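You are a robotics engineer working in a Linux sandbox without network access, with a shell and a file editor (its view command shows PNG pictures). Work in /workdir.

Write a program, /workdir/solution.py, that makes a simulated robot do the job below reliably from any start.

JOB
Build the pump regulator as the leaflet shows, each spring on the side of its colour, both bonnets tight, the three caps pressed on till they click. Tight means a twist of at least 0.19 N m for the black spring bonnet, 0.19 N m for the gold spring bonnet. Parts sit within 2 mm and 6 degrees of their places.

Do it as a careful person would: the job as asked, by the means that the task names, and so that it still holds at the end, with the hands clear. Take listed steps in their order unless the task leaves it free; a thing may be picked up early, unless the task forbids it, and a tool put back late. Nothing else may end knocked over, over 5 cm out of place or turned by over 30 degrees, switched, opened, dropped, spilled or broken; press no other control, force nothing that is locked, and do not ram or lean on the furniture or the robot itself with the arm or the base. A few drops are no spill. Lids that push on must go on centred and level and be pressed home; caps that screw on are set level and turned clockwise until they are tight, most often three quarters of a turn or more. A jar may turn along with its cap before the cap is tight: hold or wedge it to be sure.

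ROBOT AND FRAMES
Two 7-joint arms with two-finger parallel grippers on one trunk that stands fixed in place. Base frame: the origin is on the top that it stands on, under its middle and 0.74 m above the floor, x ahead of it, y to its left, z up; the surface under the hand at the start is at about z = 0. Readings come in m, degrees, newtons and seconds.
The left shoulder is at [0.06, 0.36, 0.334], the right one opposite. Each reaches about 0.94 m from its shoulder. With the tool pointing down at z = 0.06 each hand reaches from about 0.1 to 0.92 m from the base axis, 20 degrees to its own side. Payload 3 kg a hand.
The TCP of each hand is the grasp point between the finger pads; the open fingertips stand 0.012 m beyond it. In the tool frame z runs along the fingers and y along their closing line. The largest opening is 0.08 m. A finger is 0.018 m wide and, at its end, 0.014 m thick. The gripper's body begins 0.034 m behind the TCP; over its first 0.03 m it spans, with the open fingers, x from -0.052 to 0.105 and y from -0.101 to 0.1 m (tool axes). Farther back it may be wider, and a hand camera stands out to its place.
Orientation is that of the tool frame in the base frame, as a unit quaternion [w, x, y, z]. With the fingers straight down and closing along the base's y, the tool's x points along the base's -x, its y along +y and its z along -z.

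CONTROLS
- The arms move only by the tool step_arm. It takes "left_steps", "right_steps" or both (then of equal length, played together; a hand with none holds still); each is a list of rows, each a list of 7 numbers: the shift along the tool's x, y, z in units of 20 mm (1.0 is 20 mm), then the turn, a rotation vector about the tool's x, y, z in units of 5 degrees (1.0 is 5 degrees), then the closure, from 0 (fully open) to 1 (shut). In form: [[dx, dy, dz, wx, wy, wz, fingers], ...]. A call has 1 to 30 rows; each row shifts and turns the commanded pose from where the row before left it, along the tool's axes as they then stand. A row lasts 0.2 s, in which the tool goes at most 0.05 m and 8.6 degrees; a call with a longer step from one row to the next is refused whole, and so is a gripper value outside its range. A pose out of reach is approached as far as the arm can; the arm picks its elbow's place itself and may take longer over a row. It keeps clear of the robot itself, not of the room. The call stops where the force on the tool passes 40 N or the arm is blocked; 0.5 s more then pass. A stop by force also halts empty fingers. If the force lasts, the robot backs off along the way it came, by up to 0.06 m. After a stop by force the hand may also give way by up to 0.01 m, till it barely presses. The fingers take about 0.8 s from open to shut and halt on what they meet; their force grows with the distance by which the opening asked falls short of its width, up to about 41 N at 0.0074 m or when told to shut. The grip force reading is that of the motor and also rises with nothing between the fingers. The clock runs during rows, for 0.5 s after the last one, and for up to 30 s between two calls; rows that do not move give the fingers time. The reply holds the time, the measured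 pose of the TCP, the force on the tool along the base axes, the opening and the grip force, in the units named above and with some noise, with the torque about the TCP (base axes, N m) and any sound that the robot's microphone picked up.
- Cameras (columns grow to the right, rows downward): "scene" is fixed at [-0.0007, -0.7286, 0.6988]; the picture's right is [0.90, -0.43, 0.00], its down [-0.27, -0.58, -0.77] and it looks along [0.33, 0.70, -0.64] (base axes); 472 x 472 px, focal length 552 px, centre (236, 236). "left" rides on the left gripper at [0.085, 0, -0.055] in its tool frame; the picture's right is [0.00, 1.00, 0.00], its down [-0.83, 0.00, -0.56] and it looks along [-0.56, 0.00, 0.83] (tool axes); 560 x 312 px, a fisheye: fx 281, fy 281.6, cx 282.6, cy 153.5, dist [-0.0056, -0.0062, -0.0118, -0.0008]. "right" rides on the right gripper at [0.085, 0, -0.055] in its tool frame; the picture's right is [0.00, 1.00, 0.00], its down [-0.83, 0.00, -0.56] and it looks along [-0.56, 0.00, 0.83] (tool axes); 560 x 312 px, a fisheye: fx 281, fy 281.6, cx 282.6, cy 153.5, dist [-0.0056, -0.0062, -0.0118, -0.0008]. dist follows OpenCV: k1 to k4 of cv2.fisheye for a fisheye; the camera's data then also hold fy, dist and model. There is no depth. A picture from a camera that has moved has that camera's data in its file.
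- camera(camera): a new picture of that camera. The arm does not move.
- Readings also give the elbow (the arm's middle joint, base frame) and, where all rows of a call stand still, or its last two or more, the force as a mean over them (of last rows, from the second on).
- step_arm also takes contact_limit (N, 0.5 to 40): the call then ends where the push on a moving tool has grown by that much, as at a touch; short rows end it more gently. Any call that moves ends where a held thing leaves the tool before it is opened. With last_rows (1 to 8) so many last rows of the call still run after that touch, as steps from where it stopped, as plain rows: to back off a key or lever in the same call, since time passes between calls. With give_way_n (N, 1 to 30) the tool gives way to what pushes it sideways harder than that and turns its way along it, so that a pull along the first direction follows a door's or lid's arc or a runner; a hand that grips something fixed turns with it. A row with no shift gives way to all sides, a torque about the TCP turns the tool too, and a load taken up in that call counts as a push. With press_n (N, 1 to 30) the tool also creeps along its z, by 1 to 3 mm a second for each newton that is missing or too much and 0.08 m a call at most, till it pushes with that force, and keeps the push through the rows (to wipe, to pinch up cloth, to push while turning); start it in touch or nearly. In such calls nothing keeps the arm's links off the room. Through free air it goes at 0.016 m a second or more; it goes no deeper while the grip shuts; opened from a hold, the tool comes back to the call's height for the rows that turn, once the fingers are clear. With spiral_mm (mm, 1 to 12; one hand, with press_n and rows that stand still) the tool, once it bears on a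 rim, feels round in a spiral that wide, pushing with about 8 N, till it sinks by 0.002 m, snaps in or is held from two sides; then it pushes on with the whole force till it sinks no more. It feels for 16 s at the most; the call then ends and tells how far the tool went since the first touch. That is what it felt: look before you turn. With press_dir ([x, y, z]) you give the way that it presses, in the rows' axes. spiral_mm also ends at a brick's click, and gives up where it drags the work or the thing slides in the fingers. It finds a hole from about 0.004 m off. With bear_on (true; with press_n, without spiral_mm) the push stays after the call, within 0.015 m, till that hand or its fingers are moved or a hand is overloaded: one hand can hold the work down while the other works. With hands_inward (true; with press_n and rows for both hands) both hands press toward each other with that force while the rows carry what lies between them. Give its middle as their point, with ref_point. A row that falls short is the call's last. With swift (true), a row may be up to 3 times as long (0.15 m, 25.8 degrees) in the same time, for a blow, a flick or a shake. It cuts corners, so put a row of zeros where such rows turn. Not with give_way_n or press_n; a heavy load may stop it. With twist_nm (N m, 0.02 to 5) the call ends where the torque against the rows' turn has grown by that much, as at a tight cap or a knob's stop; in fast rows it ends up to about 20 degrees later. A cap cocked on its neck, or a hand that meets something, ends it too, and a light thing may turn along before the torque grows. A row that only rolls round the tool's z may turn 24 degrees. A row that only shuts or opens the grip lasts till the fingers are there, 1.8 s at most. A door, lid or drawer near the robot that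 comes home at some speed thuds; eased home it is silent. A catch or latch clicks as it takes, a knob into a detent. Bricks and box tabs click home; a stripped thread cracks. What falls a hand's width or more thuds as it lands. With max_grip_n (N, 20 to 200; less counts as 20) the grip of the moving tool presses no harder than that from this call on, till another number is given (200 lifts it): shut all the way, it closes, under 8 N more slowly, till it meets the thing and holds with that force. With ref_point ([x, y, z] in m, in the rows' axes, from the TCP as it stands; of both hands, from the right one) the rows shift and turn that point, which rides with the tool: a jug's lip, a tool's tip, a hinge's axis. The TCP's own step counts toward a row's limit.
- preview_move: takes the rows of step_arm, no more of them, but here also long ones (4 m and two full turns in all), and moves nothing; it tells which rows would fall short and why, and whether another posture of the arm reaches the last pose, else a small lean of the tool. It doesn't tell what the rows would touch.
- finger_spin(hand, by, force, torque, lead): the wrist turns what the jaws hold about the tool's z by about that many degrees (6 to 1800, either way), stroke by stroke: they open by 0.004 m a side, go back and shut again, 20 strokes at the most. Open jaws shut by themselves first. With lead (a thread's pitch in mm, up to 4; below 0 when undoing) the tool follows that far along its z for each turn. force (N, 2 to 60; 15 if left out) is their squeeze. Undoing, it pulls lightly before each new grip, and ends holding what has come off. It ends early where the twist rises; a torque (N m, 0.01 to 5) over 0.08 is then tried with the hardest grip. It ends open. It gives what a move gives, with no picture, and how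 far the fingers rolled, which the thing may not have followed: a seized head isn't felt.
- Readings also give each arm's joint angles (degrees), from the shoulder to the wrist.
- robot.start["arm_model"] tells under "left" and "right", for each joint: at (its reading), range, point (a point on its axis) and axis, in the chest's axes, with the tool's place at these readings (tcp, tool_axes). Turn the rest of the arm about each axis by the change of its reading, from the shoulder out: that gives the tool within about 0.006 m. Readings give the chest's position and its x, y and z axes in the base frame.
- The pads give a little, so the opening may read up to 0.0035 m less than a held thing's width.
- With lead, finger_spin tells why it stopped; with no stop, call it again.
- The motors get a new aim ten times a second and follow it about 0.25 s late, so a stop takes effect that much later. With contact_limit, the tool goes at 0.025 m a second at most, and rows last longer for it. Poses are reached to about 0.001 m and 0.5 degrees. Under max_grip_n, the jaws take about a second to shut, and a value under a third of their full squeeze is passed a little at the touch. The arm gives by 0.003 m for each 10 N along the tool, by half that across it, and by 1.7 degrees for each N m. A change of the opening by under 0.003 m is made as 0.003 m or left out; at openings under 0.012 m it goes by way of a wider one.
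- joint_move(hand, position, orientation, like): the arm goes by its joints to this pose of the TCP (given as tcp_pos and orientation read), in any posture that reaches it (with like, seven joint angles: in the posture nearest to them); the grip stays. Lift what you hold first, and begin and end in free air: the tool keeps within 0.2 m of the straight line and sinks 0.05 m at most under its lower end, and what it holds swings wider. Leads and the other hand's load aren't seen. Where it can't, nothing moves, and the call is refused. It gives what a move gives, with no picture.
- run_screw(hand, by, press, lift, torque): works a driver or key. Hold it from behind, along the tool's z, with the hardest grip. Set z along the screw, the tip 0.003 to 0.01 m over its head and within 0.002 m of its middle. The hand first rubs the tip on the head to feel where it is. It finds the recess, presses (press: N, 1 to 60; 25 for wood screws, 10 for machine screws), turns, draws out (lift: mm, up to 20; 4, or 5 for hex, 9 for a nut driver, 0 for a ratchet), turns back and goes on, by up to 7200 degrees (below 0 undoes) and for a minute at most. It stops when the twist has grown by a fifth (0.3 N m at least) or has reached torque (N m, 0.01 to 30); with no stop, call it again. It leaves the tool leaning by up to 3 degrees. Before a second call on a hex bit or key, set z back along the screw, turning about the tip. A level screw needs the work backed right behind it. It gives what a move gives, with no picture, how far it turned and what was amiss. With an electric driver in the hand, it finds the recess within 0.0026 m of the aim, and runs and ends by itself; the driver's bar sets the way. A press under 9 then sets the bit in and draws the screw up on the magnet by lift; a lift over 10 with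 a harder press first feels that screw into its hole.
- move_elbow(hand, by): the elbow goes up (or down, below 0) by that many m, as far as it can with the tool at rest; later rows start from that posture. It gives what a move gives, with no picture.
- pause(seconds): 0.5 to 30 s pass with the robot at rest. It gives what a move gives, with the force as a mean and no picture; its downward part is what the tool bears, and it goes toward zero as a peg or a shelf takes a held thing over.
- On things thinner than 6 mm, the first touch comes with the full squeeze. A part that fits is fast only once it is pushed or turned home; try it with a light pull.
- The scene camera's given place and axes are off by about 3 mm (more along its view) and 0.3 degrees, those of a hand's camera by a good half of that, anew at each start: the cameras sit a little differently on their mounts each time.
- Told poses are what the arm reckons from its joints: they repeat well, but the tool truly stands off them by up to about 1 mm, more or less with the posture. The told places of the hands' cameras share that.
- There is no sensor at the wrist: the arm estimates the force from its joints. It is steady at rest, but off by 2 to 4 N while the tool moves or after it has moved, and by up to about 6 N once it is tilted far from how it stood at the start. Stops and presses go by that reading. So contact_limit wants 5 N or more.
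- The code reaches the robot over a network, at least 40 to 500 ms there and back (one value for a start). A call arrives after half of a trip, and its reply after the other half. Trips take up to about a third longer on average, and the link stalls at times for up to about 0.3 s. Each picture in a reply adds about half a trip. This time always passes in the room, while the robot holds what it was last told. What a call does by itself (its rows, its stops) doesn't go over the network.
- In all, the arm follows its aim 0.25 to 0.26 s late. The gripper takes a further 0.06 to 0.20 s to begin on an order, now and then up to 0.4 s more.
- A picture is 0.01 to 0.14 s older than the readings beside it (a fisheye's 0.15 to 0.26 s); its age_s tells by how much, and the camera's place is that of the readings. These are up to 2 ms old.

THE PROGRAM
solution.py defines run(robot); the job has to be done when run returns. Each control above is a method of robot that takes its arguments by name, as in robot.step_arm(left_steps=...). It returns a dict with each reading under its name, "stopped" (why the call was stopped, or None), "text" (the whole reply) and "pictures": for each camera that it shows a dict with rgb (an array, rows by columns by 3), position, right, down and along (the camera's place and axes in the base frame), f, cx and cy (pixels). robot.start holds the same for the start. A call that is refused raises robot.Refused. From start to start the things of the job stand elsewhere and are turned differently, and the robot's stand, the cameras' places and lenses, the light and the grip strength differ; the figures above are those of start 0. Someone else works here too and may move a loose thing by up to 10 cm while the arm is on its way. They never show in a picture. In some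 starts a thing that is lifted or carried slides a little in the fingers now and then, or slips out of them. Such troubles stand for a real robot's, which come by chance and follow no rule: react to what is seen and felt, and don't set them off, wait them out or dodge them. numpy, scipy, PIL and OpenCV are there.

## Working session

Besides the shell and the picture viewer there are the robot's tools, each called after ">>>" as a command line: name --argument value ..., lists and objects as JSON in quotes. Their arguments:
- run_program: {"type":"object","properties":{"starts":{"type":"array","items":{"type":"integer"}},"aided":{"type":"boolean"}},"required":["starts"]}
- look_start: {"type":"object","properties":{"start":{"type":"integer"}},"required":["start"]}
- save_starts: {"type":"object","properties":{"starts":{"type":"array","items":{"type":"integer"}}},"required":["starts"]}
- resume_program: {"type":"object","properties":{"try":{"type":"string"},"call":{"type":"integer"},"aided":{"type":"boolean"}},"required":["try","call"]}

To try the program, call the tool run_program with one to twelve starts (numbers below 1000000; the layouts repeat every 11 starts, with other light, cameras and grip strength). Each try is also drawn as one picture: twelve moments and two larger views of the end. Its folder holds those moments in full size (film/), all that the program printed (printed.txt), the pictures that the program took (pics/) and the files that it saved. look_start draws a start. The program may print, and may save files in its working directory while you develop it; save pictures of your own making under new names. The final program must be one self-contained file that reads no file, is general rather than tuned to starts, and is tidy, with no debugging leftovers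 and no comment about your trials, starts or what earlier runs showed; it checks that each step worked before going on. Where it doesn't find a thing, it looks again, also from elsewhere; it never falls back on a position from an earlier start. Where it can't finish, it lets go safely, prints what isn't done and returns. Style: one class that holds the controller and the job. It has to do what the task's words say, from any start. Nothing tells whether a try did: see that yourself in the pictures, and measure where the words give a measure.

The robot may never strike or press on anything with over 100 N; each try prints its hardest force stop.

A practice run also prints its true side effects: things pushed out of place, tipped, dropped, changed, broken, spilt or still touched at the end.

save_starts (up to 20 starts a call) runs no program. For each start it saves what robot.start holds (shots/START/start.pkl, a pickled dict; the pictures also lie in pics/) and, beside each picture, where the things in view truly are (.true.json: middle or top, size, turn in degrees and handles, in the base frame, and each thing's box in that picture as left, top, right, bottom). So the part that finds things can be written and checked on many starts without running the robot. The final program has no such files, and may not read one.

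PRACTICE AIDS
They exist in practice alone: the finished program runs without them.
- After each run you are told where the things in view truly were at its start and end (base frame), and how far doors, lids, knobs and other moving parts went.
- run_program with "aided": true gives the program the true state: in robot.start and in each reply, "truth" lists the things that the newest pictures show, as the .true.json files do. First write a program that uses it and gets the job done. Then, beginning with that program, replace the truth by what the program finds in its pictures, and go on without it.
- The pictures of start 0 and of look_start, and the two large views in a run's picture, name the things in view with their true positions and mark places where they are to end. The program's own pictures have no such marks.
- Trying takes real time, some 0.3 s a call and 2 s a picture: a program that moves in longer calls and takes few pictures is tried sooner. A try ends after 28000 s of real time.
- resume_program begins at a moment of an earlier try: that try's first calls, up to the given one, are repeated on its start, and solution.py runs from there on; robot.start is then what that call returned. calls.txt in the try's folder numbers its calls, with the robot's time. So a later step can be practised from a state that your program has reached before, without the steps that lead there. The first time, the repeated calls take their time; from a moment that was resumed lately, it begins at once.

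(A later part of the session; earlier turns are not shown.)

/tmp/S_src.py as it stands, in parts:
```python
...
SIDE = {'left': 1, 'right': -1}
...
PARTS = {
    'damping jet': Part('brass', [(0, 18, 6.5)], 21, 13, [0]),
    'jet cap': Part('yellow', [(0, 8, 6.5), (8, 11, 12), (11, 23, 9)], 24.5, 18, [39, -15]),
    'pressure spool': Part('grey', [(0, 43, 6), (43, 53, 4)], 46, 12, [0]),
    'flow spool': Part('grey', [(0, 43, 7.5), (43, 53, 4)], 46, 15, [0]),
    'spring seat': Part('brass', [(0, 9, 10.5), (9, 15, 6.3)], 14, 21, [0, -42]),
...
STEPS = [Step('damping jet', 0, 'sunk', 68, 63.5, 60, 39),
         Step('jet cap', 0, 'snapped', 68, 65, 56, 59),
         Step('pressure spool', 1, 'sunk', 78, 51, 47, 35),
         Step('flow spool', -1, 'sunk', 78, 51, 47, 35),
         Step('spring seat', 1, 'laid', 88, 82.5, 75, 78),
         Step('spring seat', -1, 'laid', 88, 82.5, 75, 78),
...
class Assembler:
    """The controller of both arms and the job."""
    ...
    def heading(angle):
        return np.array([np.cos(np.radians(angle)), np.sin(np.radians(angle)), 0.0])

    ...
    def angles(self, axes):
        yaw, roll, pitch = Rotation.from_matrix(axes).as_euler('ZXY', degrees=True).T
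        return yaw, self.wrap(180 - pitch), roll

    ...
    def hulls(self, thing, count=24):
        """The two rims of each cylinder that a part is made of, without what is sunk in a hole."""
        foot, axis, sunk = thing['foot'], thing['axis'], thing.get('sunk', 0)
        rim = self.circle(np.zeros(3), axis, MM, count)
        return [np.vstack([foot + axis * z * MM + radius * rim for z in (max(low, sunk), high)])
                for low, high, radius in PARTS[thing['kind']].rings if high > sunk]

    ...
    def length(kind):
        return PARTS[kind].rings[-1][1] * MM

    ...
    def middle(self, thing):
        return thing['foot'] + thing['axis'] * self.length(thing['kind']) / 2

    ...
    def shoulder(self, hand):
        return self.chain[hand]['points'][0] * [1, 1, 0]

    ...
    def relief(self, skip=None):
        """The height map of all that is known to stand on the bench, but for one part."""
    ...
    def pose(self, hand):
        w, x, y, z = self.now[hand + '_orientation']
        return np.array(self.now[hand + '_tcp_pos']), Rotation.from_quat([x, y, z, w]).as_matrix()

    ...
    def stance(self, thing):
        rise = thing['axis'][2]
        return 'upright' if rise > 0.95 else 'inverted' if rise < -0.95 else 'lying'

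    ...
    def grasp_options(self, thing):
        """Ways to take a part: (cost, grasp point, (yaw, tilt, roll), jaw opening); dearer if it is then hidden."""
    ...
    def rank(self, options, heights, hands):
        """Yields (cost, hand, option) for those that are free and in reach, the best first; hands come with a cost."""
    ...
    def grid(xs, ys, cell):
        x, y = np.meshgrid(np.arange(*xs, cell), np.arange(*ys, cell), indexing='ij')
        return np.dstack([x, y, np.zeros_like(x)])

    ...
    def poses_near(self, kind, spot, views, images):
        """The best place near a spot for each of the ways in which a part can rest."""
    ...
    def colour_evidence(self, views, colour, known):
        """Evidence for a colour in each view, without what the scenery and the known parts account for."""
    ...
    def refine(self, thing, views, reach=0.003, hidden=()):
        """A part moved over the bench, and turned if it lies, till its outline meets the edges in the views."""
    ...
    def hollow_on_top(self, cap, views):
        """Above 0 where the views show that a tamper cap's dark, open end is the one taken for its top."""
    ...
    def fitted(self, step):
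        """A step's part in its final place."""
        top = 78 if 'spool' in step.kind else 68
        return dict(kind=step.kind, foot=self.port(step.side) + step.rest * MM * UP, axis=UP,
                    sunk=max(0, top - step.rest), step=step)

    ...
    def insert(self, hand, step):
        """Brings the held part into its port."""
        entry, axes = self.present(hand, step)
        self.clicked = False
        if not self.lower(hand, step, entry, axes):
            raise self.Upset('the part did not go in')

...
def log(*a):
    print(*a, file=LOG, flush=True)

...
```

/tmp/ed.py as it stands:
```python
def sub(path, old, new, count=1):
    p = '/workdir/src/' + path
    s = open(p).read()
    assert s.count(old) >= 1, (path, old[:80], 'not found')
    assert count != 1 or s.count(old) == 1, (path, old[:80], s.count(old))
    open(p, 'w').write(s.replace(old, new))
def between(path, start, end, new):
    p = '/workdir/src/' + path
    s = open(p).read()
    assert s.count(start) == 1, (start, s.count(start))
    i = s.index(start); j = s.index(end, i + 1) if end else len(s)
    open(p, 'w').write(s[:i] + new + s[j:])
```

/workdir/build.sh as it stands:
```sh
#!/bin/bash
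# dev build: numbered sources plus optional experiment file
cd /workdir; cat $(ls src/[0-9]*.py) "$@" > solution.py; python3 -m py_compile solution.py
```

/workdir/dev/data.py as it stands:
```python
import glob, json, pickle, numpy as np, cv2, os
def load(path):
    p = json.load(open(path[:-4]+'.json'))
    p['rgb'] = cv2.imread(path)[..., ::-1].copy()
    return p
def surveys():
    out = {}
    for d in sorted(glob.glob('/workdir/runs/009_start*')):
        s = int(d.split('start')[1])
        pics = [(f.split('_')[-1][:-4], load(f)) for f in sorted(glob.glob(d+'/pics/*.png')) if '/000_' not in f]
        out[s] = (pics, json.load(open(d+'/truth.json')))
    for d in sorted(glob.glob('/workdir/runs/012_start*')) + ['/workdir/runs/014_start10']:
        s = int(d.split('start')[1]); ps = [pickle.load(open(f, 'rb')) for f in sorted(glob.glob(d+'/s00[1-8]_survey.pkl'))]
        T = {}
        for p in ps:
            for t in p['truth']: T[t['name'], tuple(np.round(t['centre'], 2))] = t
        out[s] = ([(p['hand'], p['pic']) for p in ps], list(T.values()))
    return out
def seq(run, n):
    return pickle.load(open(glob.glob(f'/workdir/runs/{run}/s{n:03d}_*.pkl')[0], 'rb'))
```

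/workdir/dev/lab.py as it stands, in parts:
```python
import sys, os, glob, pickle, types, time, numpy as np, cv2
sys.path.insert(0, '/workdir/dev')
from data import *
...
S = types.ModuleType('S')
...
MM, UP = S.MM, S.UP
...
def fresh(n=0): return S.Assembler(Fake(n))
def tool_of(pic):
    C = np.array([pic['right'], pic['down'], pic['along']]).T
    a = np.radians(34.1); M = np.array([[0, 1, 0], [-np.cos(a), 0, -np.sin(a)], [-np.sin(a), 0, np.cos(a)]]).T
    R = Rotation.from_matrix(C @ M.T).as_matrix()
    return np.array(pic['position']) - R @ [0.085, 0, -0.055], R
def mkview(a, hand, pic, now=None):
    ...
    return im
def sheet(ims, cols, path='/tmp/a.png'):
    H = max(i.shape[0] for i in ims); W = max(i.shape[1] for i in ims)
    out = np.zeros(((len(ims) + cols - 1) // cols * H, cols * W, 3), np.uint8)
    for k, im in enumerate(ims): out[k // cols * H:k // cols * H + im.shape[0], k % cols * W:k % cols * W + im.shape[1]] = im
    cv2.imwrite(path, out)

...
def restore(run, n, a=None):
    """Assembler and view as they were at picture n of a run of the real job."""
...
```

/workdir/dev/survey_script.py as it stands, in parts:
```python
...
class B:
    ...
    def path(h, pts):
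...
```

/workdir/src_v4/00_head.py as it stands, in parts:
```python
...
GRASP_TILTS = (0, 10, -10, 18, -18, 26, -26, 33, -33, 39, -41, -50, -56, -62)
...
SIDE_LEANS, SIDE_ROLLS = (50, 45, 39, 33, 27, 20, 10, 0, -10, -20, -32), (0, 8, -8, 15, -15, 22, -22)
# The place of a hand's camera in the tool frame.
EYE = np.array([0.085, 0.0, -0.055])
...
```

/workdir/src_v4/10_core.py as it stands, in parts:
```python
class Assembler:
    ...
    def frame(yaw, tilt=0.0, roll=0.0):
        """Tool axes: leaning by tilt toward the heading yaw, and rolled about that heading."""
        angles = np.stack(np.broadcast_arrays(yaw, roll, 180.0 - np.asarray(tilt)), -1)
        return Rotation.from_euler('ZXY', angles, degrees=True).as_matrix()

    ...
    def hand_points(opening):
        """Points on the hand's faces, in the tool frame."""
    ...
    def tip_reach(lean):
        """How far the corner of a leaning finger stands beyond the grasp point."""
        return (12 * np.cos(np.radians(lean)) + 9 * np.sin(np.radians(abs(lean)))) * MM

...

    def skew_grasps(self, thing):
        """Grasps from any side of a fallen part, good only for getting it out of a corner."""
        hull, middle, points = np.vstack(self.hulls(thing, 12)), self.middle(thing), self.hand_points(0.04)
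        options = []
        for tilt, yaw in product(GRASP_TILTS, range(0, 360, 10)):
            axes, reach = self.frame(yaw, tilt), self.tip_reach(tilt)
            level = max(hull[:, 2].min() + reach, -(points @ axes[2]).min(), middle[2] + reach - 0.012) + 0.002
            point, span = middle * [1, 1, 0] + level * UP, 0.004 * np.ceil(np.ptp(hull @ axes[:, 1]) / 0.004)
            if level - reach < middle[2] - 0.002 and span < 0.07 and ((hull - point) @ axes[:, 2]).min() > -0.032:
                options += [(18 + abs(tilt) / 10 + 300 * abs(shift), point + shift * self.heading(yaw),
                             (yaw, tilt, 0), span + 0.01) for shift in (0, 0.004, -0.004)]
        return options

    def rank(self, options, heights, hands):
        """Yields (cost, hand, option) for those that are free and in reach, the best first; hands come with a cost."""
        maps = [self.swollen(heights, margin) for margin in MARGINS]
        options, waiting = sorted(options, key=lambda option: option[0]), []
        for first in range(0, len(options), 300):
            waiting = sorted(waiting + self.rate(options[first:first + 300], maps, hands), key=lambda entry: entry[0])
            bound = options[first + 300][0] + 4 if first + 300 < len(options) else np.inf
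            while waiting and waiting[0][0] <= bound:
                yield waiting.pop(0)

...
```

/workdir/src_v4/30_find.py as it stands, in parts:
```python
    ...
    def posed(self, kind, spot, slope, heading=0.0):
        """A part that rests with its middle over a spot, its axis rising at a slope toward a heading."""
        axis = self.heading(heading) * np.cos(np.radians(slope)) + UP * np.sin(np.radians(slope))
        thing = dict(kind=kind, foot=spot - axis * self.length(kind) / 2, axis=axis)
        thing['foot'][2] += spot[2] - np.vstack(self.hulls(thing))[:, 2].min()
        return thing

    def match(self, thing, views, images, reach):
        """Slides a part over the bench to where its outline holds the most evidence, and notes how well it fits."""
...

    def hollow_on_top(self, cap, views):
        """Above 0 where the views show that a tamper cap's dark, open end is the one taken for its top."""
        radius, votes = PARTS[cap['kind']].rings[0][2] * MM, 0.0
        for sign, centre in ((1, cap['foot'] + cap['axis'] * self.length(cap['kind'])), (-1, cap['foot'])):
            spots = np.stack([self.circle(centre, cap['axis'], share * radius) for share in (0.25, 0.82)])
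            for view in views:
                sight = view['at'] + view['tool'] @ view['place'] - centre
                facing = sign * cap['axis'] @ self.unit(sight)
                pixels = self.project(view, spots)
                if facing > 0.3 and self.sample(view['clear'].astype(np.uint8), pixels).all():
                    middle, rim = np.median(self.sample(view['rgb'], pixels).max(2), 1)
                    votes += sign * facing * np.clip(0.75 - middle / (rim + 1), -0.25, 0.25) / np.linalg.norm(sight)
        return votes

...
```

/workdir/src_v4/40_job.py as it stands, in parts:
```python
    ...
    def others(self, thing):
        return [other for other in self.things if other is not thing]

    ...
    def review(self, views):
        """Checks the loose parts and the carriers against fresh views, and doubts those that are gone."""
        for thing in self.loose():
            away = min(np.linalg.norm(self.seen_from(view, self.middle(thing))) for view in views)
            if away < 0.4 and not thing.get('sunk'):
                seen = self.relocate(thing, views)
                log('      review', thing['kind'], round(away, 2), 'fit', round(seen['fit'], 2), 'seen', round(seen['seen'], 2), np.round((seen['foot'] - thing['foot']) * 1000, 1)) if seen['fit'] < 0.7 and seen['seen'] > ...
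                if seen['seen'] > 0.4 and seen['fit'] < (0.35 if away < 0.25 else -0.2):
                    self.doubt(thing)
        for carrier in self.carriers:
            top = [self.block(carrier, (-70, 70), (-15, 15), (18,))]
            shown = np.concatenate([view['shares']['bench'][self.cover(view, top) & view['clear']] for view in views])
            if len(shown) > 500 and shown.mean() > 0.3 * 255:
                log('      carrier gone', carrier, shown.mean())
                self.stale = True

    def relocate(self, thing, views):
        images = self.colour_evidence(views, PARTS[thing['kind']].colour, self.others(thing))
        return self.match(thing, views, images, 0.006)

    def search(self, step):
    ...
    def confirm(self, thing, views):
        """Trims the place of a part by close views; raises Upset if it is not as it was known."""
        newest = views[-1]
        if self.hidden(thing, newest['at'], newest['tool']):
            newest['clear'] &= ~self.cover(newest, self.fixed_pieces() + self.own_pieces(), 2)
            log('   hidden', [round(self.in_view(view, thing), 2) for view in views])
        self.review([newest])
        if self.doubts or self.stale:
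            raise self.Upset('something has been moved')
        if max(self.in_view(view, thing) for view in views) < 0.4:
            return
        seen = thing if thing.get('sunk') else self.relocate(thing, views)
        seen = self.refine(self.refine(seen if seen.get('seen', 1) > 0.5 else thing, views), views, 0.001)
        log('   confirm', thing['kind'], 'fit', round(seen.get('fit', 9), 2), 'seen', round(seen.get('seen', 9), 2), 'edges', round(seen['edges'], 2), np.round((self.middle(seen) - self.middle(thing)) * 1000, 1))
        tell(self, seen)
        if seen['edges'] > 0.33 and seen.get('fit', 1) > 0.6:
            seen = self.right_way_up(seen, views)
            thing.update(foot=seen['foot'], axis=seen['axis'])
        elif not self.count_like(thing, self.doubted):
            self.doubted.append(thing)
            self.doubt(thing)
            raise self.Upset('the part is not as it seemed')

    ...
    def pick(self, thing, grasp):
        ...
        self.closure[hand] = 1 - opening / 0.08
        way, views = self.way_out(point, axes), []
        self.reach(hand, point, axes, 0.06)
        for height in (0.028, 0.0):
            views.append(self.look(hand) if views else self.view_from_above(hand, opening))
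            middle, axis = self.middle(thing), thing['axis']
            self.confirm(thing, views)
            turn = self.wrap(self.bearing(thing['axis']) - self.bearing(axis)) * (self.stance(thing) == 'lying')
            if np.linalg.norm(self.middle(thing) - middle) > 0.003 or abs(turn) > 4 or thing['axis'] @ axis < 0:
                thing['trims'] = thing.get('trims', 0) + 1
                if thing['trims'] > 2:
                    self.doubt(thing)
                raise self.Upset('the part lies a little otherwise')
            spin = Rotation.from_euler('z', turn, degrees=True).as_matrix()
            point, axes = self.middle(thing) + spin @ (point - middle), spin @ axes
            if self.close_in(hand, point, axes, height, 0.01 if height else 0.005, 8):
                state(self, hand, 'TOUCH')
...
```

```bash
cd /workdir; tail -n 2 /tmp/r1.log; tail -n 2 /tmp/r2.log; sleep 100; cat > /tmp/an.py <<'EOF'
import pickle, numpy as np, collections
D = pickle.load(open('/tmp/r1.pkl','rb')) + pickle.load(open('/tmp/r2.pkl','rb'))
print(len(D), 'dt', np.mean([d['dt'] for d in D]))
def ok(kind, a, b):
    if 'regulator spring' in kind or kind == 'damping jet' or 'tamper' in kind: a, b = min(a, 180 - a), min(b, 180 - b)
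    return abs(a - b) < 15
G = collections.defaultdict(list)
for d in D:
    far = [r for r in d['rivals'] if abs(r[4]) < 0.9]
    d['best'] = max(far, key=lambda r: r[1]); d['gain'] = d['best'][1] - d['edges']
    d['ok'] = ok(d['kind'], d['truth'], d['tilt'])
    if d['ok']: G[d['kind'], d['tilt'], d['tag']].append(d)
for k in sorted(G):
    g = G[k]; print(k, len(g), 'edges', np.round(np.percentile([d['edges'] for d in g], [0, 5, 50]), 2), 'gain', np.round(np.percentile([d['gain'] for d in g], [50, 95, 100]), 2))
print('false:')
for d in D:
    if d['ok'] and d['gain'] > 0.0: print(d['run'], d['n'], d['tag'], d['kind'], d['tilt'], round(d['edges'], 2), round(d['fit'], 2), int(d['score']), np.round(d['best'], 2))
print('wrong:')
for d in D:
    if not d['ok']: print(d['run'], d['n'], d['tag'], d['kind'], 'truth', d['truth'], d['tilt'], round(d['edges'], 2), round(d['fit'], 2), int(d['score']), np.round(d['best'], 2))
EOF
python3 /tmp/an.py | cut -c1-170
```

```text
045_start103 668
045_start97 688
039_start90 620
039_start91 640
1352 dt 0.16998310393712993
('damping jet', 0, 'pick') 73 edges [0.74 0.74 0.8 ] gain [-0.23 -0.15 -0.13]
('damping jet', 0, 'view_from_above') 64 edges [0.8  0.81 0.83] gain [-0.38 -0.06 -0.03]
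('damping jet', 90, 'pick') 5 edges [0.75 0.76 0.79] gain [-0.45 -0.25 -0.24]
('damping jet', 90, 'view_from_above') 6 edges [0.82 0.82 0.83] gain [-0.32 -0.22 -0.21]
('green regulator spring', 0, 'pick') 59 edges [0.72 0.76 0.87] gain [-0.41 -0.23 -0.19]
('green regulator spring', 0, 'view_from_above') 60 edges [0.86 0.87 0.91] gain [-0.57 -0.28 -0.26]
('green tamper cap', 0, 'pick') 57 edges [0.76 0.81 0.86] gain [-0.29 -0.2  -0.17]
('green tamper cap', 0, 'view_from_above') 73 edges [0.73 0.8  0.89] gain [-0.19 -0.08 -0.06]
('jet cap', 0, 'pick') 62 edges [0.76 0.81 0.88] gain [-0.26 -0.17 -0.15]
('jet cap', 0, 'view_from_above') 70 edges [0.8  0.85 0.91] gain [-0.22 -0.09 -0.08]
('jet cap', 51, 'pick') 2 edges [0.86 0.86 0.87] gain [-0.15 -0.13 -0.13]
('jet cap', 51, 'view_from_above') 2 edges [0.89 0.89 0.89] gain [-0.09 -0.09 -0.09]
('jet cap', 105, 'pick') 1 edges [0.78 0.78 0.78] gain [-0.17 -0.17 -0.17]
('jet cap', 105, 'view_from_above') 2 edges [0.86 0.87 0.88] gain [-0.19 -0.17 -0.16]
('red regulator spring', 0, 'pick') 54 edges [0.83 0.84 0.89] gain [-0.42 -0.38 -0.27]
('red regulator spring', 0, 'view_from_above') 49 edges [0.91 0.92 0.93] gain [-0.59 -0.55 -0.31]
('red regulator spring', 90, 'pick') 2 edges [0.87 0.87 0.87] gain [-0.37 -0.36 -0.36]
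('red regulator spring', 90, 'view_from_above') 3 edges [0.88 0.88 0.9 ] gain [-0.31 -0.28 -0.28]
('red tamper cap', 0, 'pick') 54 edges [0.82 0.83 0.88] gain [-0.22 -0.1  -0.09]
('red tamper cap', 0, 'view_from_above') 66 edges [0.87 0.88 0.91] gain [-0.31 -0.07 -0.04]
('spring guide', 0, 'pick') 124 edges [0.56 0.6  0.67] gain [-0.18 -0.1  -0.03]
('spring guide', 0, 'view_from_above') 128 edges [0.61 0.64 0.71] gain [-0.17 -0.08 -0.01]
('spring guide', 69, 'pick') 3 edges [0.66 0.66 0.68] gain [-0.26 -0.25 -0.25]
('spring guide', 69, 'view_from_above') 4 edges [0.68 0.68 0.7 ] gain [-0.23 -0.23 -0.23]
('spring guide', 180, 'pick') 2 edges [0.53 0.54 0.67] gain [-0.31 -0.19 -0.17]
('spring guide', 180, 'view_from_above') 2 edges [0.66 0.67 0.74] gain [-0.3  -0.19 -0.17]
('spring seat', 0, 'pick') 128 edges [0.69 0.74 0.78] gain [-0.24 -0.07 -0.04]
('spring seat', 0, 'view_from_above') 127 edges [0.76 0.78 0.83] gain [-0.07  0.    0.03]
('spring seat', 90, 'pick') 1 edges [0.82 0.82 0.82] gain [-0.35 -0.35 -0.35]
('spring seat', 90, 'view_from_above') 1 edges [0.82 0.82 0.82] gain [-0.34 -0.34 -0.34]
('spring seat', 125, 'pick') 20 edges [0.65 0.66 0.68] gain [-0.03  0.01  0.01]
('spring seat', 125, 'view_from_above') 22 edges [0.73 0.74 0.76] gain [-0.04 -0.01 -0.01]
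('spring seat', 132, 'pick') 1 edges [0.84 0.84 0.84] gain [-0.05 -0.05 -0.05]
('spring seat', 132, 'view_from_above') 1 edges [0.85 0.85 0.85] gain [-0.03 -0.03 -0.03]
('spring seat', 180, 'pick') 1 edges [0.6 0.6 0.6] gain [-0. -0. -0.]
('spring seat', 180, 'view_from_above') 1 edges [0.69 0.69 0.69] gain [0. 0. 0.]
false:
034_start61 34 view_from_above spring seat 0 0.81 0.97 930 [ 1.3200e+02  8.2000e-01  9.2000e-01  9.1423e+02 -6.7000e-01]
034_start62 44 view_from_above spring seat 0 0.79 0.95 1660 [ 1.32000e+02  8.00000e-01  9.00000e-01  1.62444e+03 -6.70000e-01]
034_start71 54 view_from_above spring seat 0 0.78 0.97 1829 [ 1.32000e+02  8.00000e-01  9.10000e-01  1.79178e+03 -6.70000e-01]
044_start103 44 view_from_above spring seat 0 0.76 0.97 2070 [ 1.32000e+02  7.70000e-01  8.70000e-01  1.97107e+03 -6.70000e-01]
044_start95 44 view_from_above spring seat 0 0.78 0.94 1630 [ 1.3200e+02  8.0000e-01  8.8000e-01  1.5746e+03 -6.7000e-01]
038_start71 76 view_from_above spring seat 0 0.78 0.97 1802 [ 1.32000e+02  8.00000e-01  9.40000e-01  1.80064e+03 -6.70000e-01]
038_start73 57 view_from_above spring seat 180 0.69 0.98 1232 [1.32000e+02 7.00000e-01 9.70000e-01 1.23623e+03 6.70000e-01]
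038_start73 63 pick spring seat 125 0.65 0.98 4233 [ 1.32000e+02  6.60000e-01  9.30000e-01  4.21988e+03 -1.60000e-01]
038_start73 65 pick spring seat 125 0.67 0.98 4252 [ 1.32000e+02  6.80000e-01  9.40000e-01  4.24036e+03 -1.70000e-01]
038_start73 69 pick spring seat 125 0.66 0.99 4272 [ 1.32000e+02  6.60000e-01  9.40000e-01  4.26779e+03 -1.80000e-01]
038_start73 71 pick spring seat 125 0.66 0.98 4201 [ 1.32000e+02  6.70000e-01  9.20000e-01  4.17234e+03 -1.80000e-01]
038_start73 73 pick spring seat 125 0.68 0.98 4226 [ 1.32000e+02  6.80000e-01  9.30000e-01  4.19225e+03 -1.80000e-01]
039_start82 44 view_from_above spring seat 0 0.78 0.96 1887 [ 1.32000e+02  7.90000e-01  8.90000e-01  1.84372e+03 -6.70000e-01]
039_start83 34 view_from_above spring seat 0 0.82 0.94 789 [ 1.3200e+02  8.3000e-01  9.0000e-01  7.7695e+02 -6.7000e-01]
wrong:
044_start97 72 view_from_above spring seat truth 133 180 0.8 0.98 1219 [1.32000e+02 8.10000e-01 9.50000e-01 1.23717e+03 6.70000e-01]
044_start97 73 pick spring seat truth 133 180 0.77 0.98 3075 [1.32000e+02 8.10000e-01 9.70000e-01 3.16282e+03 6.70000e-01]
044_start97 74 view_from_above spring seat truth 133 90 0.5 0.63 1223 [1.32000e+02 8.20000e-01 8.80000e-01 1.49061e+03 7.40000e-01]
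044_start97 75 view_from_above spring seat truth 133 90 0.48 0.71 1412 [1.32000e+02 8.10000e-01 8.90000e-01 1.62314e+03 7.40000e-01]
044_start97 76 pick spring seat truth 133 90 0.5 0.8 3488 [1.32000e+02 7.80000e-01 8.80000e-01 3.71795e+03 7.40000e-01]
044_start97 77 view_from_above spring seat truth 133 90 0.5 0.7 1381 [1.3200e+02 8.2000e-01 9.1000e-01 1.6123e+03 7.4000e-01]
044_start97 78 pick spring seat truth 133 90 0.52 0.8 3484 [1.3200e+02 8.1000e-01 8.9000e-01 3.7394e+03 7.3000e-01]
044_start97 79 view_from_above spring seat truth 133 90 0.48 0.7 1405 [1.32000e+02 8.10000e-01 8.90000e-01 1.62354e+03 7.40000e-01]
044_start97 80 pick spring seat truth 133 90 0.48 0.8 3478 [1.32000e+02 7.70000e-01 8.90000e-01 3.75903e+03 7.30000e-01]
044_start97 81 view_from_above spring seat truth 133 90 0.5 0.71 1401 [1.32000e+02 8.20000e-01 9.10000e-01 1.63547e+03 7.30000e-01]
044_start97 82 pick spring seat truth 133 90 0.47 0.79 3431 [1.32000e+02 7.60000e-01 8.80000e-01 3.72574e+03 7.20000e-01]
044_start97 83 view_from_above spring seat truth 133 90 0.49 0.7 1386 [1.32000e+02 8.10000e-01 9.00000e-01 1.61572e+03 7.30000e-01]
044_start97 84 pick spring seat truth 133 90 0.52 0.81 3503 [1.32000e+02 7.90000e-01 9.00000e-01 3.77531e+03 7.20000e-01]
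044_start97 85 view_from_above spring seat truth 133 90 0.49 0.69 1363 [1.32000e+02 8.00000e-01 9.10000e-01 1.60997e+03 7.20000e-01]
044_start97 86 pick spring seat truth 133 90 0.5 0.79 3410 [1.3200e+02 7.8000e-01 8.9000e-01 3.7047e+03 7.0000e-01]
044_start97 87 view_from_above spring seat truth 133 90 0.49 0.66 1283 [1.32000e+02 8.00000e-01 9.10000e-01 1.55822e+03 7.20000e-01]
044_start97 88 pick spring seat truth 133 90 0.51 0.77 3261 [1.32000e+02 7.80000e-01 9.10000e-01 3.63272e+03 7.00000e-01]
044_start97 89 view_from_above spring seat truth 133 90 0.49 0.66 1265 [1.32000e+02 8.10000e-01 8.90000e-01 1.52242e+03 7.00000e-01]
044_start97 90 pick spring seat truth 133 90 0.49 0.75 3197 [1.32000e+02 7.50000e-01 9.00000e-01 3.57338e+03 6.60000e-01]
044_start97 91 view_from_above spring seat truth 133 90 0.48 0.64 1235 [1.32000e+02 8.10000e-01 9.20000e-01 1.52457e+03 6.40000e-01]
044_start97 92 pick spring seat truth 133 90 0.54 0.73 3111 [1.3200e+02 7.9000e-01 9.1000e-01 3.5372e+03 5.1000e-01]
044_start97 93 view_from_above spring seat truth 133 90 0.47 0.57 1087 [1.3200e+02 8.1000e-01 9.4000e-01 1.4372e+03 5.0000e-01]
```

```bash
cd /workdir; cat > dev/t_108.py <<'EOF'
import sys; sys.path.insert(0, '/workdir/dev')
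from lab import *
run = '/workdir/runs/046_start108/pics/'
a = fresh(108)
a2, v = restore('045_start97', 30)
a.body, a.carriers, a.leaflet = a2.body, a2.carriers, a2.leaflet
files = sorted(glob.glob(run + '*.png'), key=lambda p: int(os.path.basename(p).split('_')[0]))
for hand in ('left', 'right'):
    f = [f for f in files if hand in f and '/000_' not in f][0]; mkview(a, hand, load(f))
def V(n):
    hand = n.split('_')[1]; return mkview(a, hand, load(run + n + '.png'))
def locate(views):
    pts = a.grid((-0.04, 0.5), (-0.3, 0.3), 0.002)
    plan = cv2.GaussianBlur(a.plan(views, a.colour_evidence(views, 'red', []), pts + 0.01 * UP), (0, 0), 2.0)
    return pts.reshape(-1, 3)[plan.argmax()]
for names in (['813_left', '821_left', '825_left'], ['836_left'], ['836_left', '841_left'], ['862_right'], ['862_right', '868_right']):
    views = [V(n) for n in names]; spot = locate(views)
    images = a.colour_evidence(views, 'red', [])
    for t in a.poses_near('red tamper cap', spot, views, images):
        r = a.refine(a.refine(t, views), views, 0.001)
        print(names, a.stance(t), a.middle(r), 'score', int(t['score']), 'fit', round(t['fit'], 2), 'seen', round(t['seen'], 2), 'edges', round(r['edges'], 2), 'hollow', round(a.hollow_on_top(r, views), 2), 'tool', np.round(a.angles(views[-1]['tool'])), views[-1]['at'])
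ims = []
for n in '765_left 774_left 778_left 785_left 788_left 805_left 813_left 821_left 825_left'.split():
    im = cv2.imread(run + n + '.png'); j = json.load(open(run + n + '.json'))
    cv2.putText(im, n + ' ' + str(np.round(j['position'], 2)), (5, 20), 0, 0.55, (0, 0, 255), 2); ims.append(im)
cv2.imwrite('/tmp/a.png', np.vstack([np.hstack(ims[k:k + 3]) for k in range(0, len(ims), 3)]))
EOF
python3 dev/t_108.py
```

```text
['813_left', '821_left', '825_left'] upright [ 0.0351 -0.0461  0.009 ] score 935 fit 0.79 seen 0.55 edges 0.78 hollow -2.26 tool [-140.    0.    0.] [0.0966 0.0071 0.1397]
['813_left', '821_left', '825_left'] lying [ 0.0356 -0.045   0.0105] score 1027 fit 0.89 seen 0.55 edges 0.8 hollow 0.61 tool [-140.    0.    0.] [0.0966 0.0071 0.1397]
['836_left'] upright [ 0.0385 -0.0459  0.009 ] score 612 fit 0.87 seen 0.59 edges 0.67 hollow -1.41 tool [-40. -50.  -0.] [ 0.0845 -0.0874  0.0805]
['836_left'] lying [ 0.0376 -0.0454  0.0105] score 664 fit 0.94 seen 0.63 edges 0.86 hollow 0.0 tool [-40. -50.  -0.] [ 0.0845 -0.0874  0.0805]
['836_left', '841_left'] upright [ 0.0382 -0.0459  0.009 ] score 1789 fit 0.88 seen 0.67 edges 0.63 hollow -3.29 tool [-40. -50.  -0.] [ 0.0622 -0.067   0.0474]
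['836_left', '841_left'] lying [ 0.0372 -0.0451  0.0105] score 1939 fit 0.94 seen 0.69 edges 0.78 hollow 0.0 tool [-40. -50.  -0.] [ 0.0622 -0.067   0.0474]
['862_right'] upright [0.3121 0.1028 0.009 ] score 2281 fit 0.87 seen 0.98 edges 0.52 hollow -1.94 tool [50.  0. -0.] [0.3405 0.1351 0.0765]
['862_right'] lying [0.3132 0.1031 0.0105] score 2533 fit 0.99 seen 1.0 edges 0.91 hollow 0.0 tool [50.  0. -0.] [0.3405 0.1351 0.0765]
['862_right', '868_right'] upright [0.3114 0.1031 0.009 ] score 4621 fit 0.82 seen 0.98 edges 0.42 hollow -3.46 tool [50.  0.  0.] [0.313  0.1055 0.0453]
['862_right', '868_right'] lying [0.3135 0.1032 0.0105] score 5280 fit 0.99 seen 0.99 edges 0.87 hollow 0.0 tool [50.  0.  0.] [0.313  0.1055 0.0453]
```

View /tmp/a.png

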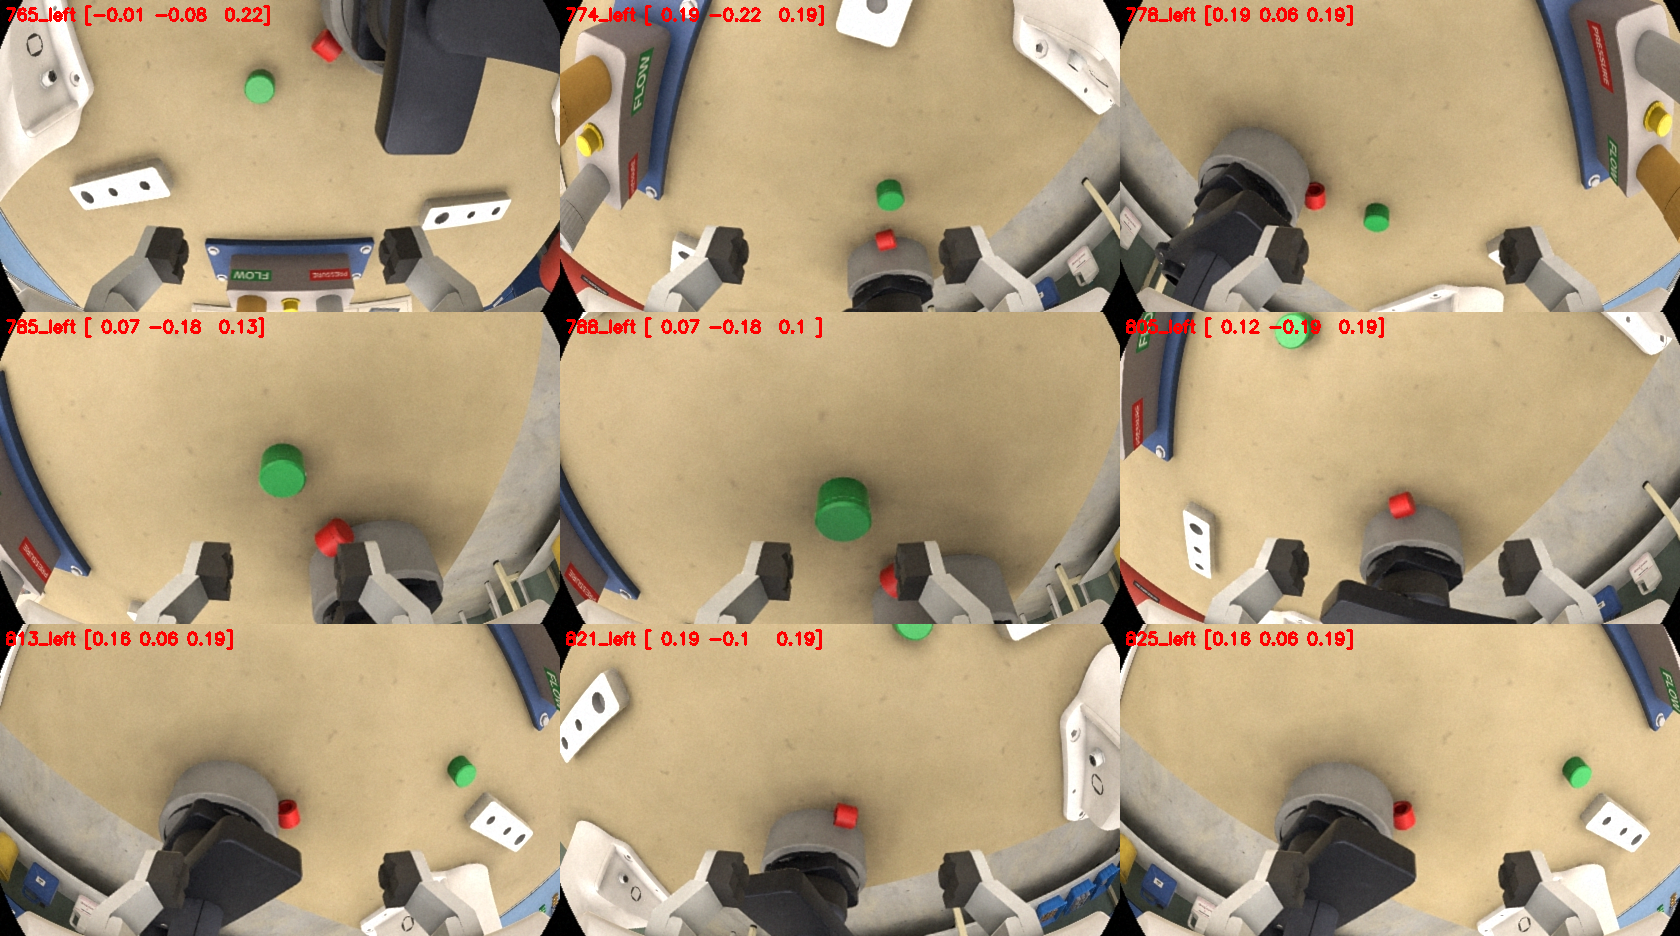

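```bash
cd /workdir; python3 - <<'EOF'
import sys; sys.path.insert(0, '/tmp')
from ed import *
sub('30_find.py', '''    def hollow_on_top(self, cap, views):''', '''    def best_resting(self, thing, views):
        """A short part as it is, or resting in another way if that clearly meets the edges in the views better."""
        if thing.get('sunk') or self.length(thing['kind']) > 0.04:
            return thing
        spot = self.middle(thing) * [1, 1, 0] + np.vstack(self.hulls(thing))[:, 2].min() * UP
        rivals = [self.refine(self.refine(rival, views), views, 0.001)
                  for rival in self.poses_near(thing['kind'], spot, views, images)]
        return max([thing] + rivals, key=lambda pose: pose['edges'] + 0.1 * (pose is thing))

    def hollow_on_top(self, cap, views):''')
sub('30_find.py', "def best_resting(self, thing, views):", "def best_resting(self, thing, views, images):")
EOF
cat > dev/t_corner.py <<'EOF'
import sys, itertools; sys.path.insert(0, '/workdir/dev')
from lab import *
a, v = restore('045_start97', 30); a.things = [t for t in a.things if 'step' in t]; a.held = None
def cases(kind, slope):
    r = max(x[2] for x in S.PARTS[kind].rings) * MM
    for ang in range(-80, 81, 20):
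        yield 'post', (0.048 + r) * a.heading(ang), ang + 90
    for ang in (-60, -20, 20, 60):
        yield 'foot', a.shoulder('left') + (0.075 + r) * a.heading(ang), ang + 90
    for x in (-0.03, 0.02): yield 'footside', np.array([x, 0.36 - 0.097 - r, 0]), 0
    c = a.body['centre']
    for y in (-0.09, -0.03, 0.05):
        yield 'plate-', c + [-0.044 - r, y, 0], 90
        yield 'plate+', c + [0.044 + r, y, 0], 90
    for s in (1, -1):
        for h in (0, 90, -90): yield 'plateend', c + [0, s * (0.110 + max(r, a.length(kind) / 2 * (h != 0))), 0], h
    k = a.carriers[0]
    for s in (1, -1): yield 'carrier', k['centre'] + s * (0.02 + r) * a.heading(k['yaw'] + 90), k['yaw']
    L = a.leaflet
    for y in (-0.15, 0.0, 0.15): yield 'leaflet', L['centre'] - r * a.heading(L['yaw']) + y * a.heading(L['yaw'] + 90), L['yaw'] + 90
for kind, slope in [('red tamper cap', 0), ('spring seat', 0), ('spring seat', -42), ('spring guide', 21), ('red regulator spring', 0), ('damping jet', 0), ('jet cap', -15), ('flow spool', 0), ('black spring bonnet', 1)]:
    res = {}; t0 = time.time()
    for name, spot, h in cases(kind, slope):
        t = a.posed(kind, spot * [1, 1, 0], slope, h)
        r = next(a.rank(a.grasp_options(t), a.relief(t), dict(left=0, right=0)), None)
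        res.setdefault(name, []).append('-' if r is None else 'o' if r[2][0] < 18 else 's')
    print(kind, slope, ' '.join(k + ':' + ''.join(v) for k, v in res.items()), round(time.time() - t0), flush=True)
EOF
python3 dev/t_corner.py
```

```text
red tamper cap 0 post:--------- foot:---- footside:-- plate-:ss- plate+:sss plateend:sossso carrier:ss leaflet:sss 20
spring seat 0 post:--------- foot:---- footside:-- plate-:ss- plate+:sss plateend:sossso carrier:ss leaflet:sss 21
spring seat -42 post:--------- foot:---- footside:-- plate-:--- plate+:sss plateend:------ carrier:ss leaflet:sss 19
spring guide 21 post:--------- foot:---- footside:-- plate-:--- plate+:sss plateend:oo-o-o carrier:ss leaflet:sss 20
red regulator spring 0 post:-s-----s- foot:---- footside:-- plate-:ss- plate+:s-- plateend:soosoo carrier:ss leaflet:sss 22
damping jet 0 post:--------- foot:---- footside:-- plate-:--- plate+:--- plateend:-o---o carrier:-- leaflet:--- 19
jet cap -15 post:-s-----s- foot:---- footside:-- plate-:sss plate+:sss plateend:sossso carrier:so leaflet:sss 23
flow spool 0 post:-s-----s- foot:---- footside:-- plate-:s-- plate+:s-- plateend:-oo-oo carrier:-s leaflet:--- 19
black spring bonnet 1 post:--------- foot:---- footside:-- plate-:ooo plate+:ooo plateend:oooooo carrier:oo leaflet:ooo 12
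```

```bash
cd /workdir; python3 - <<'EOF'
import sys; sys.path.insert(0, '/tmp')
from ed import *
between('10_core.py', '    def skew_grasps(self, thing):', '    def rank(self', '''    def skew_grasps(self, thing):
        """Grasps from any side of a fallen part, also by the pads' edges, good only for getting it out of a corner."""
        hull, middle, points = np.vstack(self.hulls(thing, 12)), self.middle(thing), self.hand_points(0.04)
        pad = np.array([0.009, 0.012]) + 0.3 * MM * max(ring[2] for ring in PARTS[thing['kind']].rings)
        options = []
        for tilt, yaw in product(GRASP_TILTS, range(0, 360, 10)):
            axes, reach = self.frame(yaw, tilt), self.tip_reach(tilt)
            lowest = max(hull[:, 2].min() + reach, -(points @ axes[2]).min(), middle[2] + reach - 0.012) + 0.002
            span = 0.004 * np.ceil(np.ptp(hull @ axes[:, 1]) / 0.004)
            levels = np.arange(lowest, middle[2] + reach - 0.001, 0.003) if span < 0.07 else ()
            for level, shift in product(levels, SKEW_SHIFTS):
                point = middle * [1, 1, 0] + level * UP + shift * self.heading(yaw)
                between = np.all(np.abs((middle - point) @ axes)[::2] < pad)
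                if between and ((hull - point) @ axes[:, 2]).min() > -0.032:
                    cost = 18 + abs(tilt) / 10 + 400 * (abs(shift) + level - lowest)
                    options.append((cost, point, (yaw, tilt, 0), span + 0.008))
        return options

''')
sub('00_head.py', "# The place of a hand's camera", "# How far, in m, the pads may stand off the middle of a part that lies in a corner.\nSKEW_SHIFTS = (0, 0.004, -0.004, 0.007, -0.007, 0.01, -0.01, 0.013, -0.013)\n# The place of a hand's camera")
EOF
time python3 dev/t_corner.py
```

```text
red tamper cap 0 post:sss---sss foot:-ss- footside:ss plate-:sss plate+:sss plateend:sossso carrier:ss leaflet:sss 105
spring seat 0 post:sss---sss foot:ssss footside:ss plate-:sss plate+:sss plateend:sossso carrier:ss leaflet:sss 102
spring seat -42 post:sss---sss foot:ssss footside:ss plate-:sss plate+:sss plateend:ssssss carrier:ss leaflet:sss 99
spring guide 21 post:ssss-ssss foot:-ss- footside:ss plate-:sss plate+:sss plateend:oososo carrier:ss leaflet:sss 95
red regulator spring 0 post:sss---sss foot:-ss- footside:ss plate-:sss plate+:sss plateend:soosoo carrier:ss leaflet:sss 91
damping jet 0 post:--------- foot:---- footside:-- plate-:sss plate+:sss plateend:sossso carrier:ss leaflet:sss 49
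Still running in the background as job /tmp/bash_jobs.1000/f7c24df8bb17 (pid 17114).
```

```bash
cd /workdir; python3 - <<'EOF'
import sys; sys.path.insert(0, '/tmp')
from ed import *
between('30_find.py', '    def best_resting(self', '    def hollow_on_top(self', '''    def best_resting(self, thing, views, images):
        """A short part as it is, or resting in another way if that clearly meets the edges in the views better."""
        if thing.get('sunk') or self.length(thing['kind']) > 0.04:
            return thing
        spot = self.middle(thing) * [1, 1, 0] + np.vstack(self.hulls(thing))[:, 2].min() * UP
        rivals = [self.refine(self.refine(rival, views), views, 0.001)
                  for rival in self.poses_near(thing['kind'], spot, views, images)]
        log('   rivals', round(thing['edges'], 2), [round(rival['edges'], 2) for rival in rivals])
        return max([thing] + rivals, key=lambda pose: pose['edges'] + 0.1 * (pose is thing))

''')
f = '40_job.py'
sub(f, '''    def relocate(self, thing, views):
        images = self.colour_evidence(views, PARTS[thing['kind']].colour, self.others(thing))
        return self.match(thing, views, images, 0.006)
''', '''    def evidence_for(self, thing, views):
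        return self.colour_evidence(views, PARTS[thing['kind']].colour, self.others(thing))
''')
sub(f, "seen = self.relocate(thing, views)\n", "seen = self.match(thing, views, self.evidence_for(thing, views), 0.006)\n")
sub(f, '''        seen = thing if thing.get('sunk') else self.relocate(thing, views)
        seen = self.refine(self.refine(seen if seen.get('seen', 1) > 0.5 else thing, views), views, 0.001)
''', '''        images = self.evidence_for(thing, views)
        seen = thing if thing.get('sunk') else self.match(thing, views, images, 0.006)
        seen = self.refine(self.refine(seen if seen.get('seen', 1) > 0.5 else thing, views), views, 0.001)
        seen = self.best_resting(seen, views, images)
''')
sub(f, "or abs(turn) > 4 or thing['axis'] @ axis < 0:", "or abs(turn) > 4 or thing['axis'] @ axis < 0.99:")
EOF
grep -n "relocate" src/*.py; sleep 200; cat /tmp/bash_jobs.1000/f7c24df8bb17/stdout
```

```text
red tamper cap 0 post:sss---sss foot:-ss- footside:ss plate-:sss plate+:sss plateend:sossso carrier:ss leaflet:sss 105
spring seat 0 post:sss---sss foot:ssss footside:ss plate-:sss plate+:sss plateend:sossso carrier:ss leaflet:sss 102
spring seat -42 post:sss---sss foot:ssss footside:ss plate-:sss plate+:sss plateend:ssssss carrier:ss leaflet:sss 99
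spring guide 21 post:ssss-ssss foot:-ss- footside:ss plate-:sss plate+:sss plateend:oososo carrier:ss leaflet:sss 95
red regulator spring 0 post:sss---sss foot:-ss- footside:ss plate-:sss plate+:sss plateend:soosoo carrier:ss leaflet:sss 91
damping jet 0 post:--------- foot:---- footside:-- plate-:sss plate+:sss plateend:sossso carrier:ss leaflet:sss 49
jet cap -15 post:ssss-ssss foot:ssss footside:ss plate-:sss plate+:sss plateend:sossso carrier:so leaflet:sss 96
flow spool 0 post:ss--s--ss foot:---- footside:s- plate-:sss plate+:sss plateend:soosoo carrier:ss leaflet:sss 55
black spring bonnet 1 post:--------- foot:---- footside:-- plate-:ooo plate+:ooo plateend:oooooo carrier:oo leaflet:ooo 37
```

```bash
cd /workdir; sed -n '676,712p' runs/046_start108/calls.txt | awk '{printf "%s %s %s; ", $1, $2, $4} END {print ""}'; cat > src/exp10.py <<'EOF'


def run(robot):
    a = Assembler(robot)
    a.body = dict(centre=np.array([0.32, -0.07, 0.0]), yaw=0.0)
    for h in SIDE: a.cameras[h]['body'] = a.body
    a.things = [a.fitted(s) for s in STEPS[:12]]
    a.run()
EOF
./build.sh src/exp10.py; python3 - <<'EOF'
import cv2, numpy as np, json
run = '/workdir/runs/046_start108/pics/'
ims = []
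for n in '692_right 698_right 705_right 740_right 745_right 749_right 753_right 765_left'.split():
    im = cv2.imread(run + n + '.png'); j = json.load(open(run + n + '.json'))
    cv2.putText(im, n + ' ' + str(np.round(j['position'], 2)), (5, 20), 0, 0.55, (0, 0, 255), 2); ims.append(cv2.resize(im, None, fx=0.7, fy=0.7))
cv2.imwrite('/tmp/a.png', np.vstack([np.hstack(ims[k:k + 4]) for k in range(0, len(ims), 4)]))
EOF
```

```text
676 1419.7 step_arm; 677 1420.4 preview_move; 678 1421.9 step_arm; 679 1423.0 step_arm; 680 1424.2 pause; 681 1424.3 camera; 682 1425.7 step_arm; 683 1426.0 preview_move; 684 1428.1 step_arm; 685 1429.3 pause; 686 1429.4 camera; 687 1429.8 preview_move; 688 1434.1 step_arm; 689 1435.3 pause; 690 1435.4 camera; 691 1435.8 preview_move; 692 1440.1 step_arm; 693 1441.3 pause; 694 1441.4 camera; 695 1441.9 preview_move; 696 1448.6 step_arm; 697 1450.9 step_arm; 698 1454.0 joint_move; 699 1456.8 joint_move; 700 1457.0 preview_move; 701 1457.2 preview_move; 702 1464.8 step_arm; 703 1468.5 step_arm; 704 1469.6 pause; 705 1469.8 camera; 706 1470.2 preview_move; 707 1477.6 step_arm; 708 1478.7 step_arm; 709 1481.7 joint_move; 710 1481.9 preview_move; 711 1488.8 step_arm; 712 1490.2 step_arm; 
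```

View /tmp/a.png

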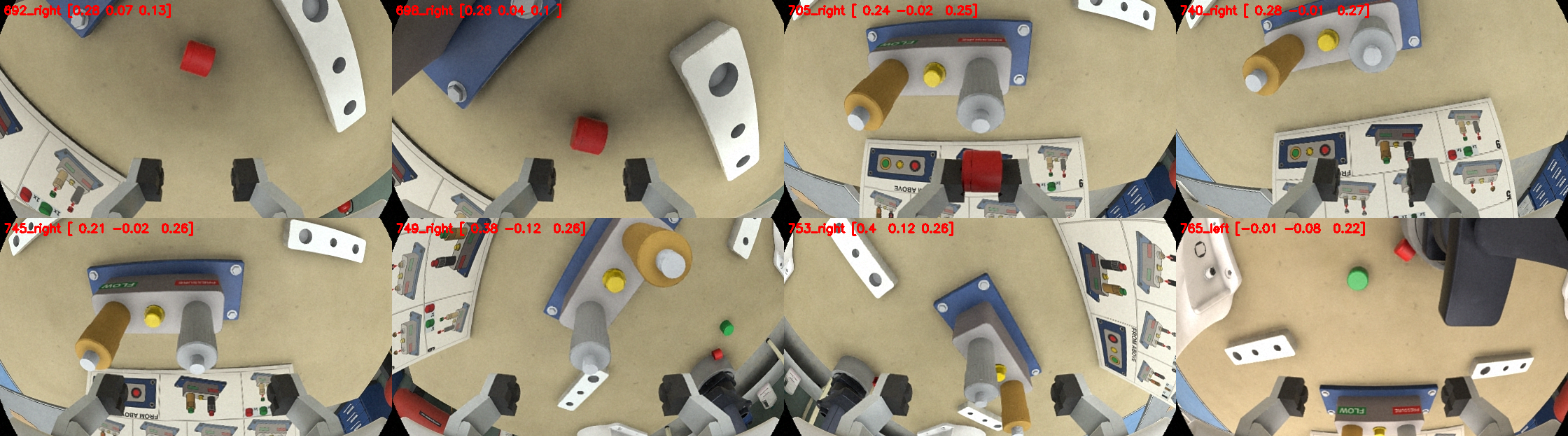

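```bash
cd /workdir; python3 - <<'EOF'
import cv2, numpy as np, json
run = '/workdir/runs/046_start108/pics/'
ims = []
for n in '593_right 600_right 617_right 623_right 632_right 636_right 640_right 650_left 658_left 662_left 667_left 670_left'.split():
    im = cv2.imread(run + n + '.png'); j = json.load(open(run + n + '.json'))
    cv2.putText(im, n + ' ' + str(np.round(j['position'], 2)), (5, 20), 0, 0.55, (0, 0, 255), 2); ims.append(cv2.resize(im, None, fx=0.85, fy=0.85))
cv2.imwrite('/tmp/a.png', np.vstack([np.hstack(ims[k:k + 3]) for k in range(0, len(ims), 3)]))
EOF
sed -n '555,660p' runs/046_start108/calls.txt | awk '{printf "%s %s; ", $1, $4} END {print ""}' | sed 's/step_arm/s/g; s/preview_move/pv/g'
```

```text
555 s; 556 s; 557 pv; 558 s; 559 s; 560 pause; 561 camera; 562 s; 563 s; 564 s; 565 s; 566 pause; 567 camera; 568 s; 569 s; 570 s; 571 pv; 572 s; 573 pv; 574 s; 575 pause; 576 camera; 577 pv; 578 s; 579 pause; 580 camera; 581 pv; 582 s; 583 pause; 584 camera; 585 pv; 586 s; 587 s; 588 joint_move; 589 joint_move; 590 pv; 591 s; 592 pause; 593 camera; 594 pv; 595 s; 596 joint_move; 597 pv; 598 s; 599 s; 600 pause; 601 camera; 602 pv; 603 s; 604 pause; 605 camera; 606 pv; 607 s; 608 move_elbow; 609 pause; 610 camera; 611 s; 612 pause; 613 camera; 614 s; 615 s; 616 s; 617 pv; 618 s; 619 s; 620 s; 621 s; 622 s; 623 s; 624 s; 625 pv; 626 s; 627 joint_move; 628 joint_move; 629 pv; 630 s; 631 move_elbow; 632 s; 633 pause; 634 camera; 635 s; 636 s; 637 s; 638 s; 639 pause; 640 camera; 641 s; 642 s; 643 s; 644 pv; 645 s; 646 pause; 647 camera; 648 s; 649 s; 650 s; 651 s; 652 s; 653 s; 654 s; 655 s; 656 s; 657 s; 658 s; 659 s; 660 s; 
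```

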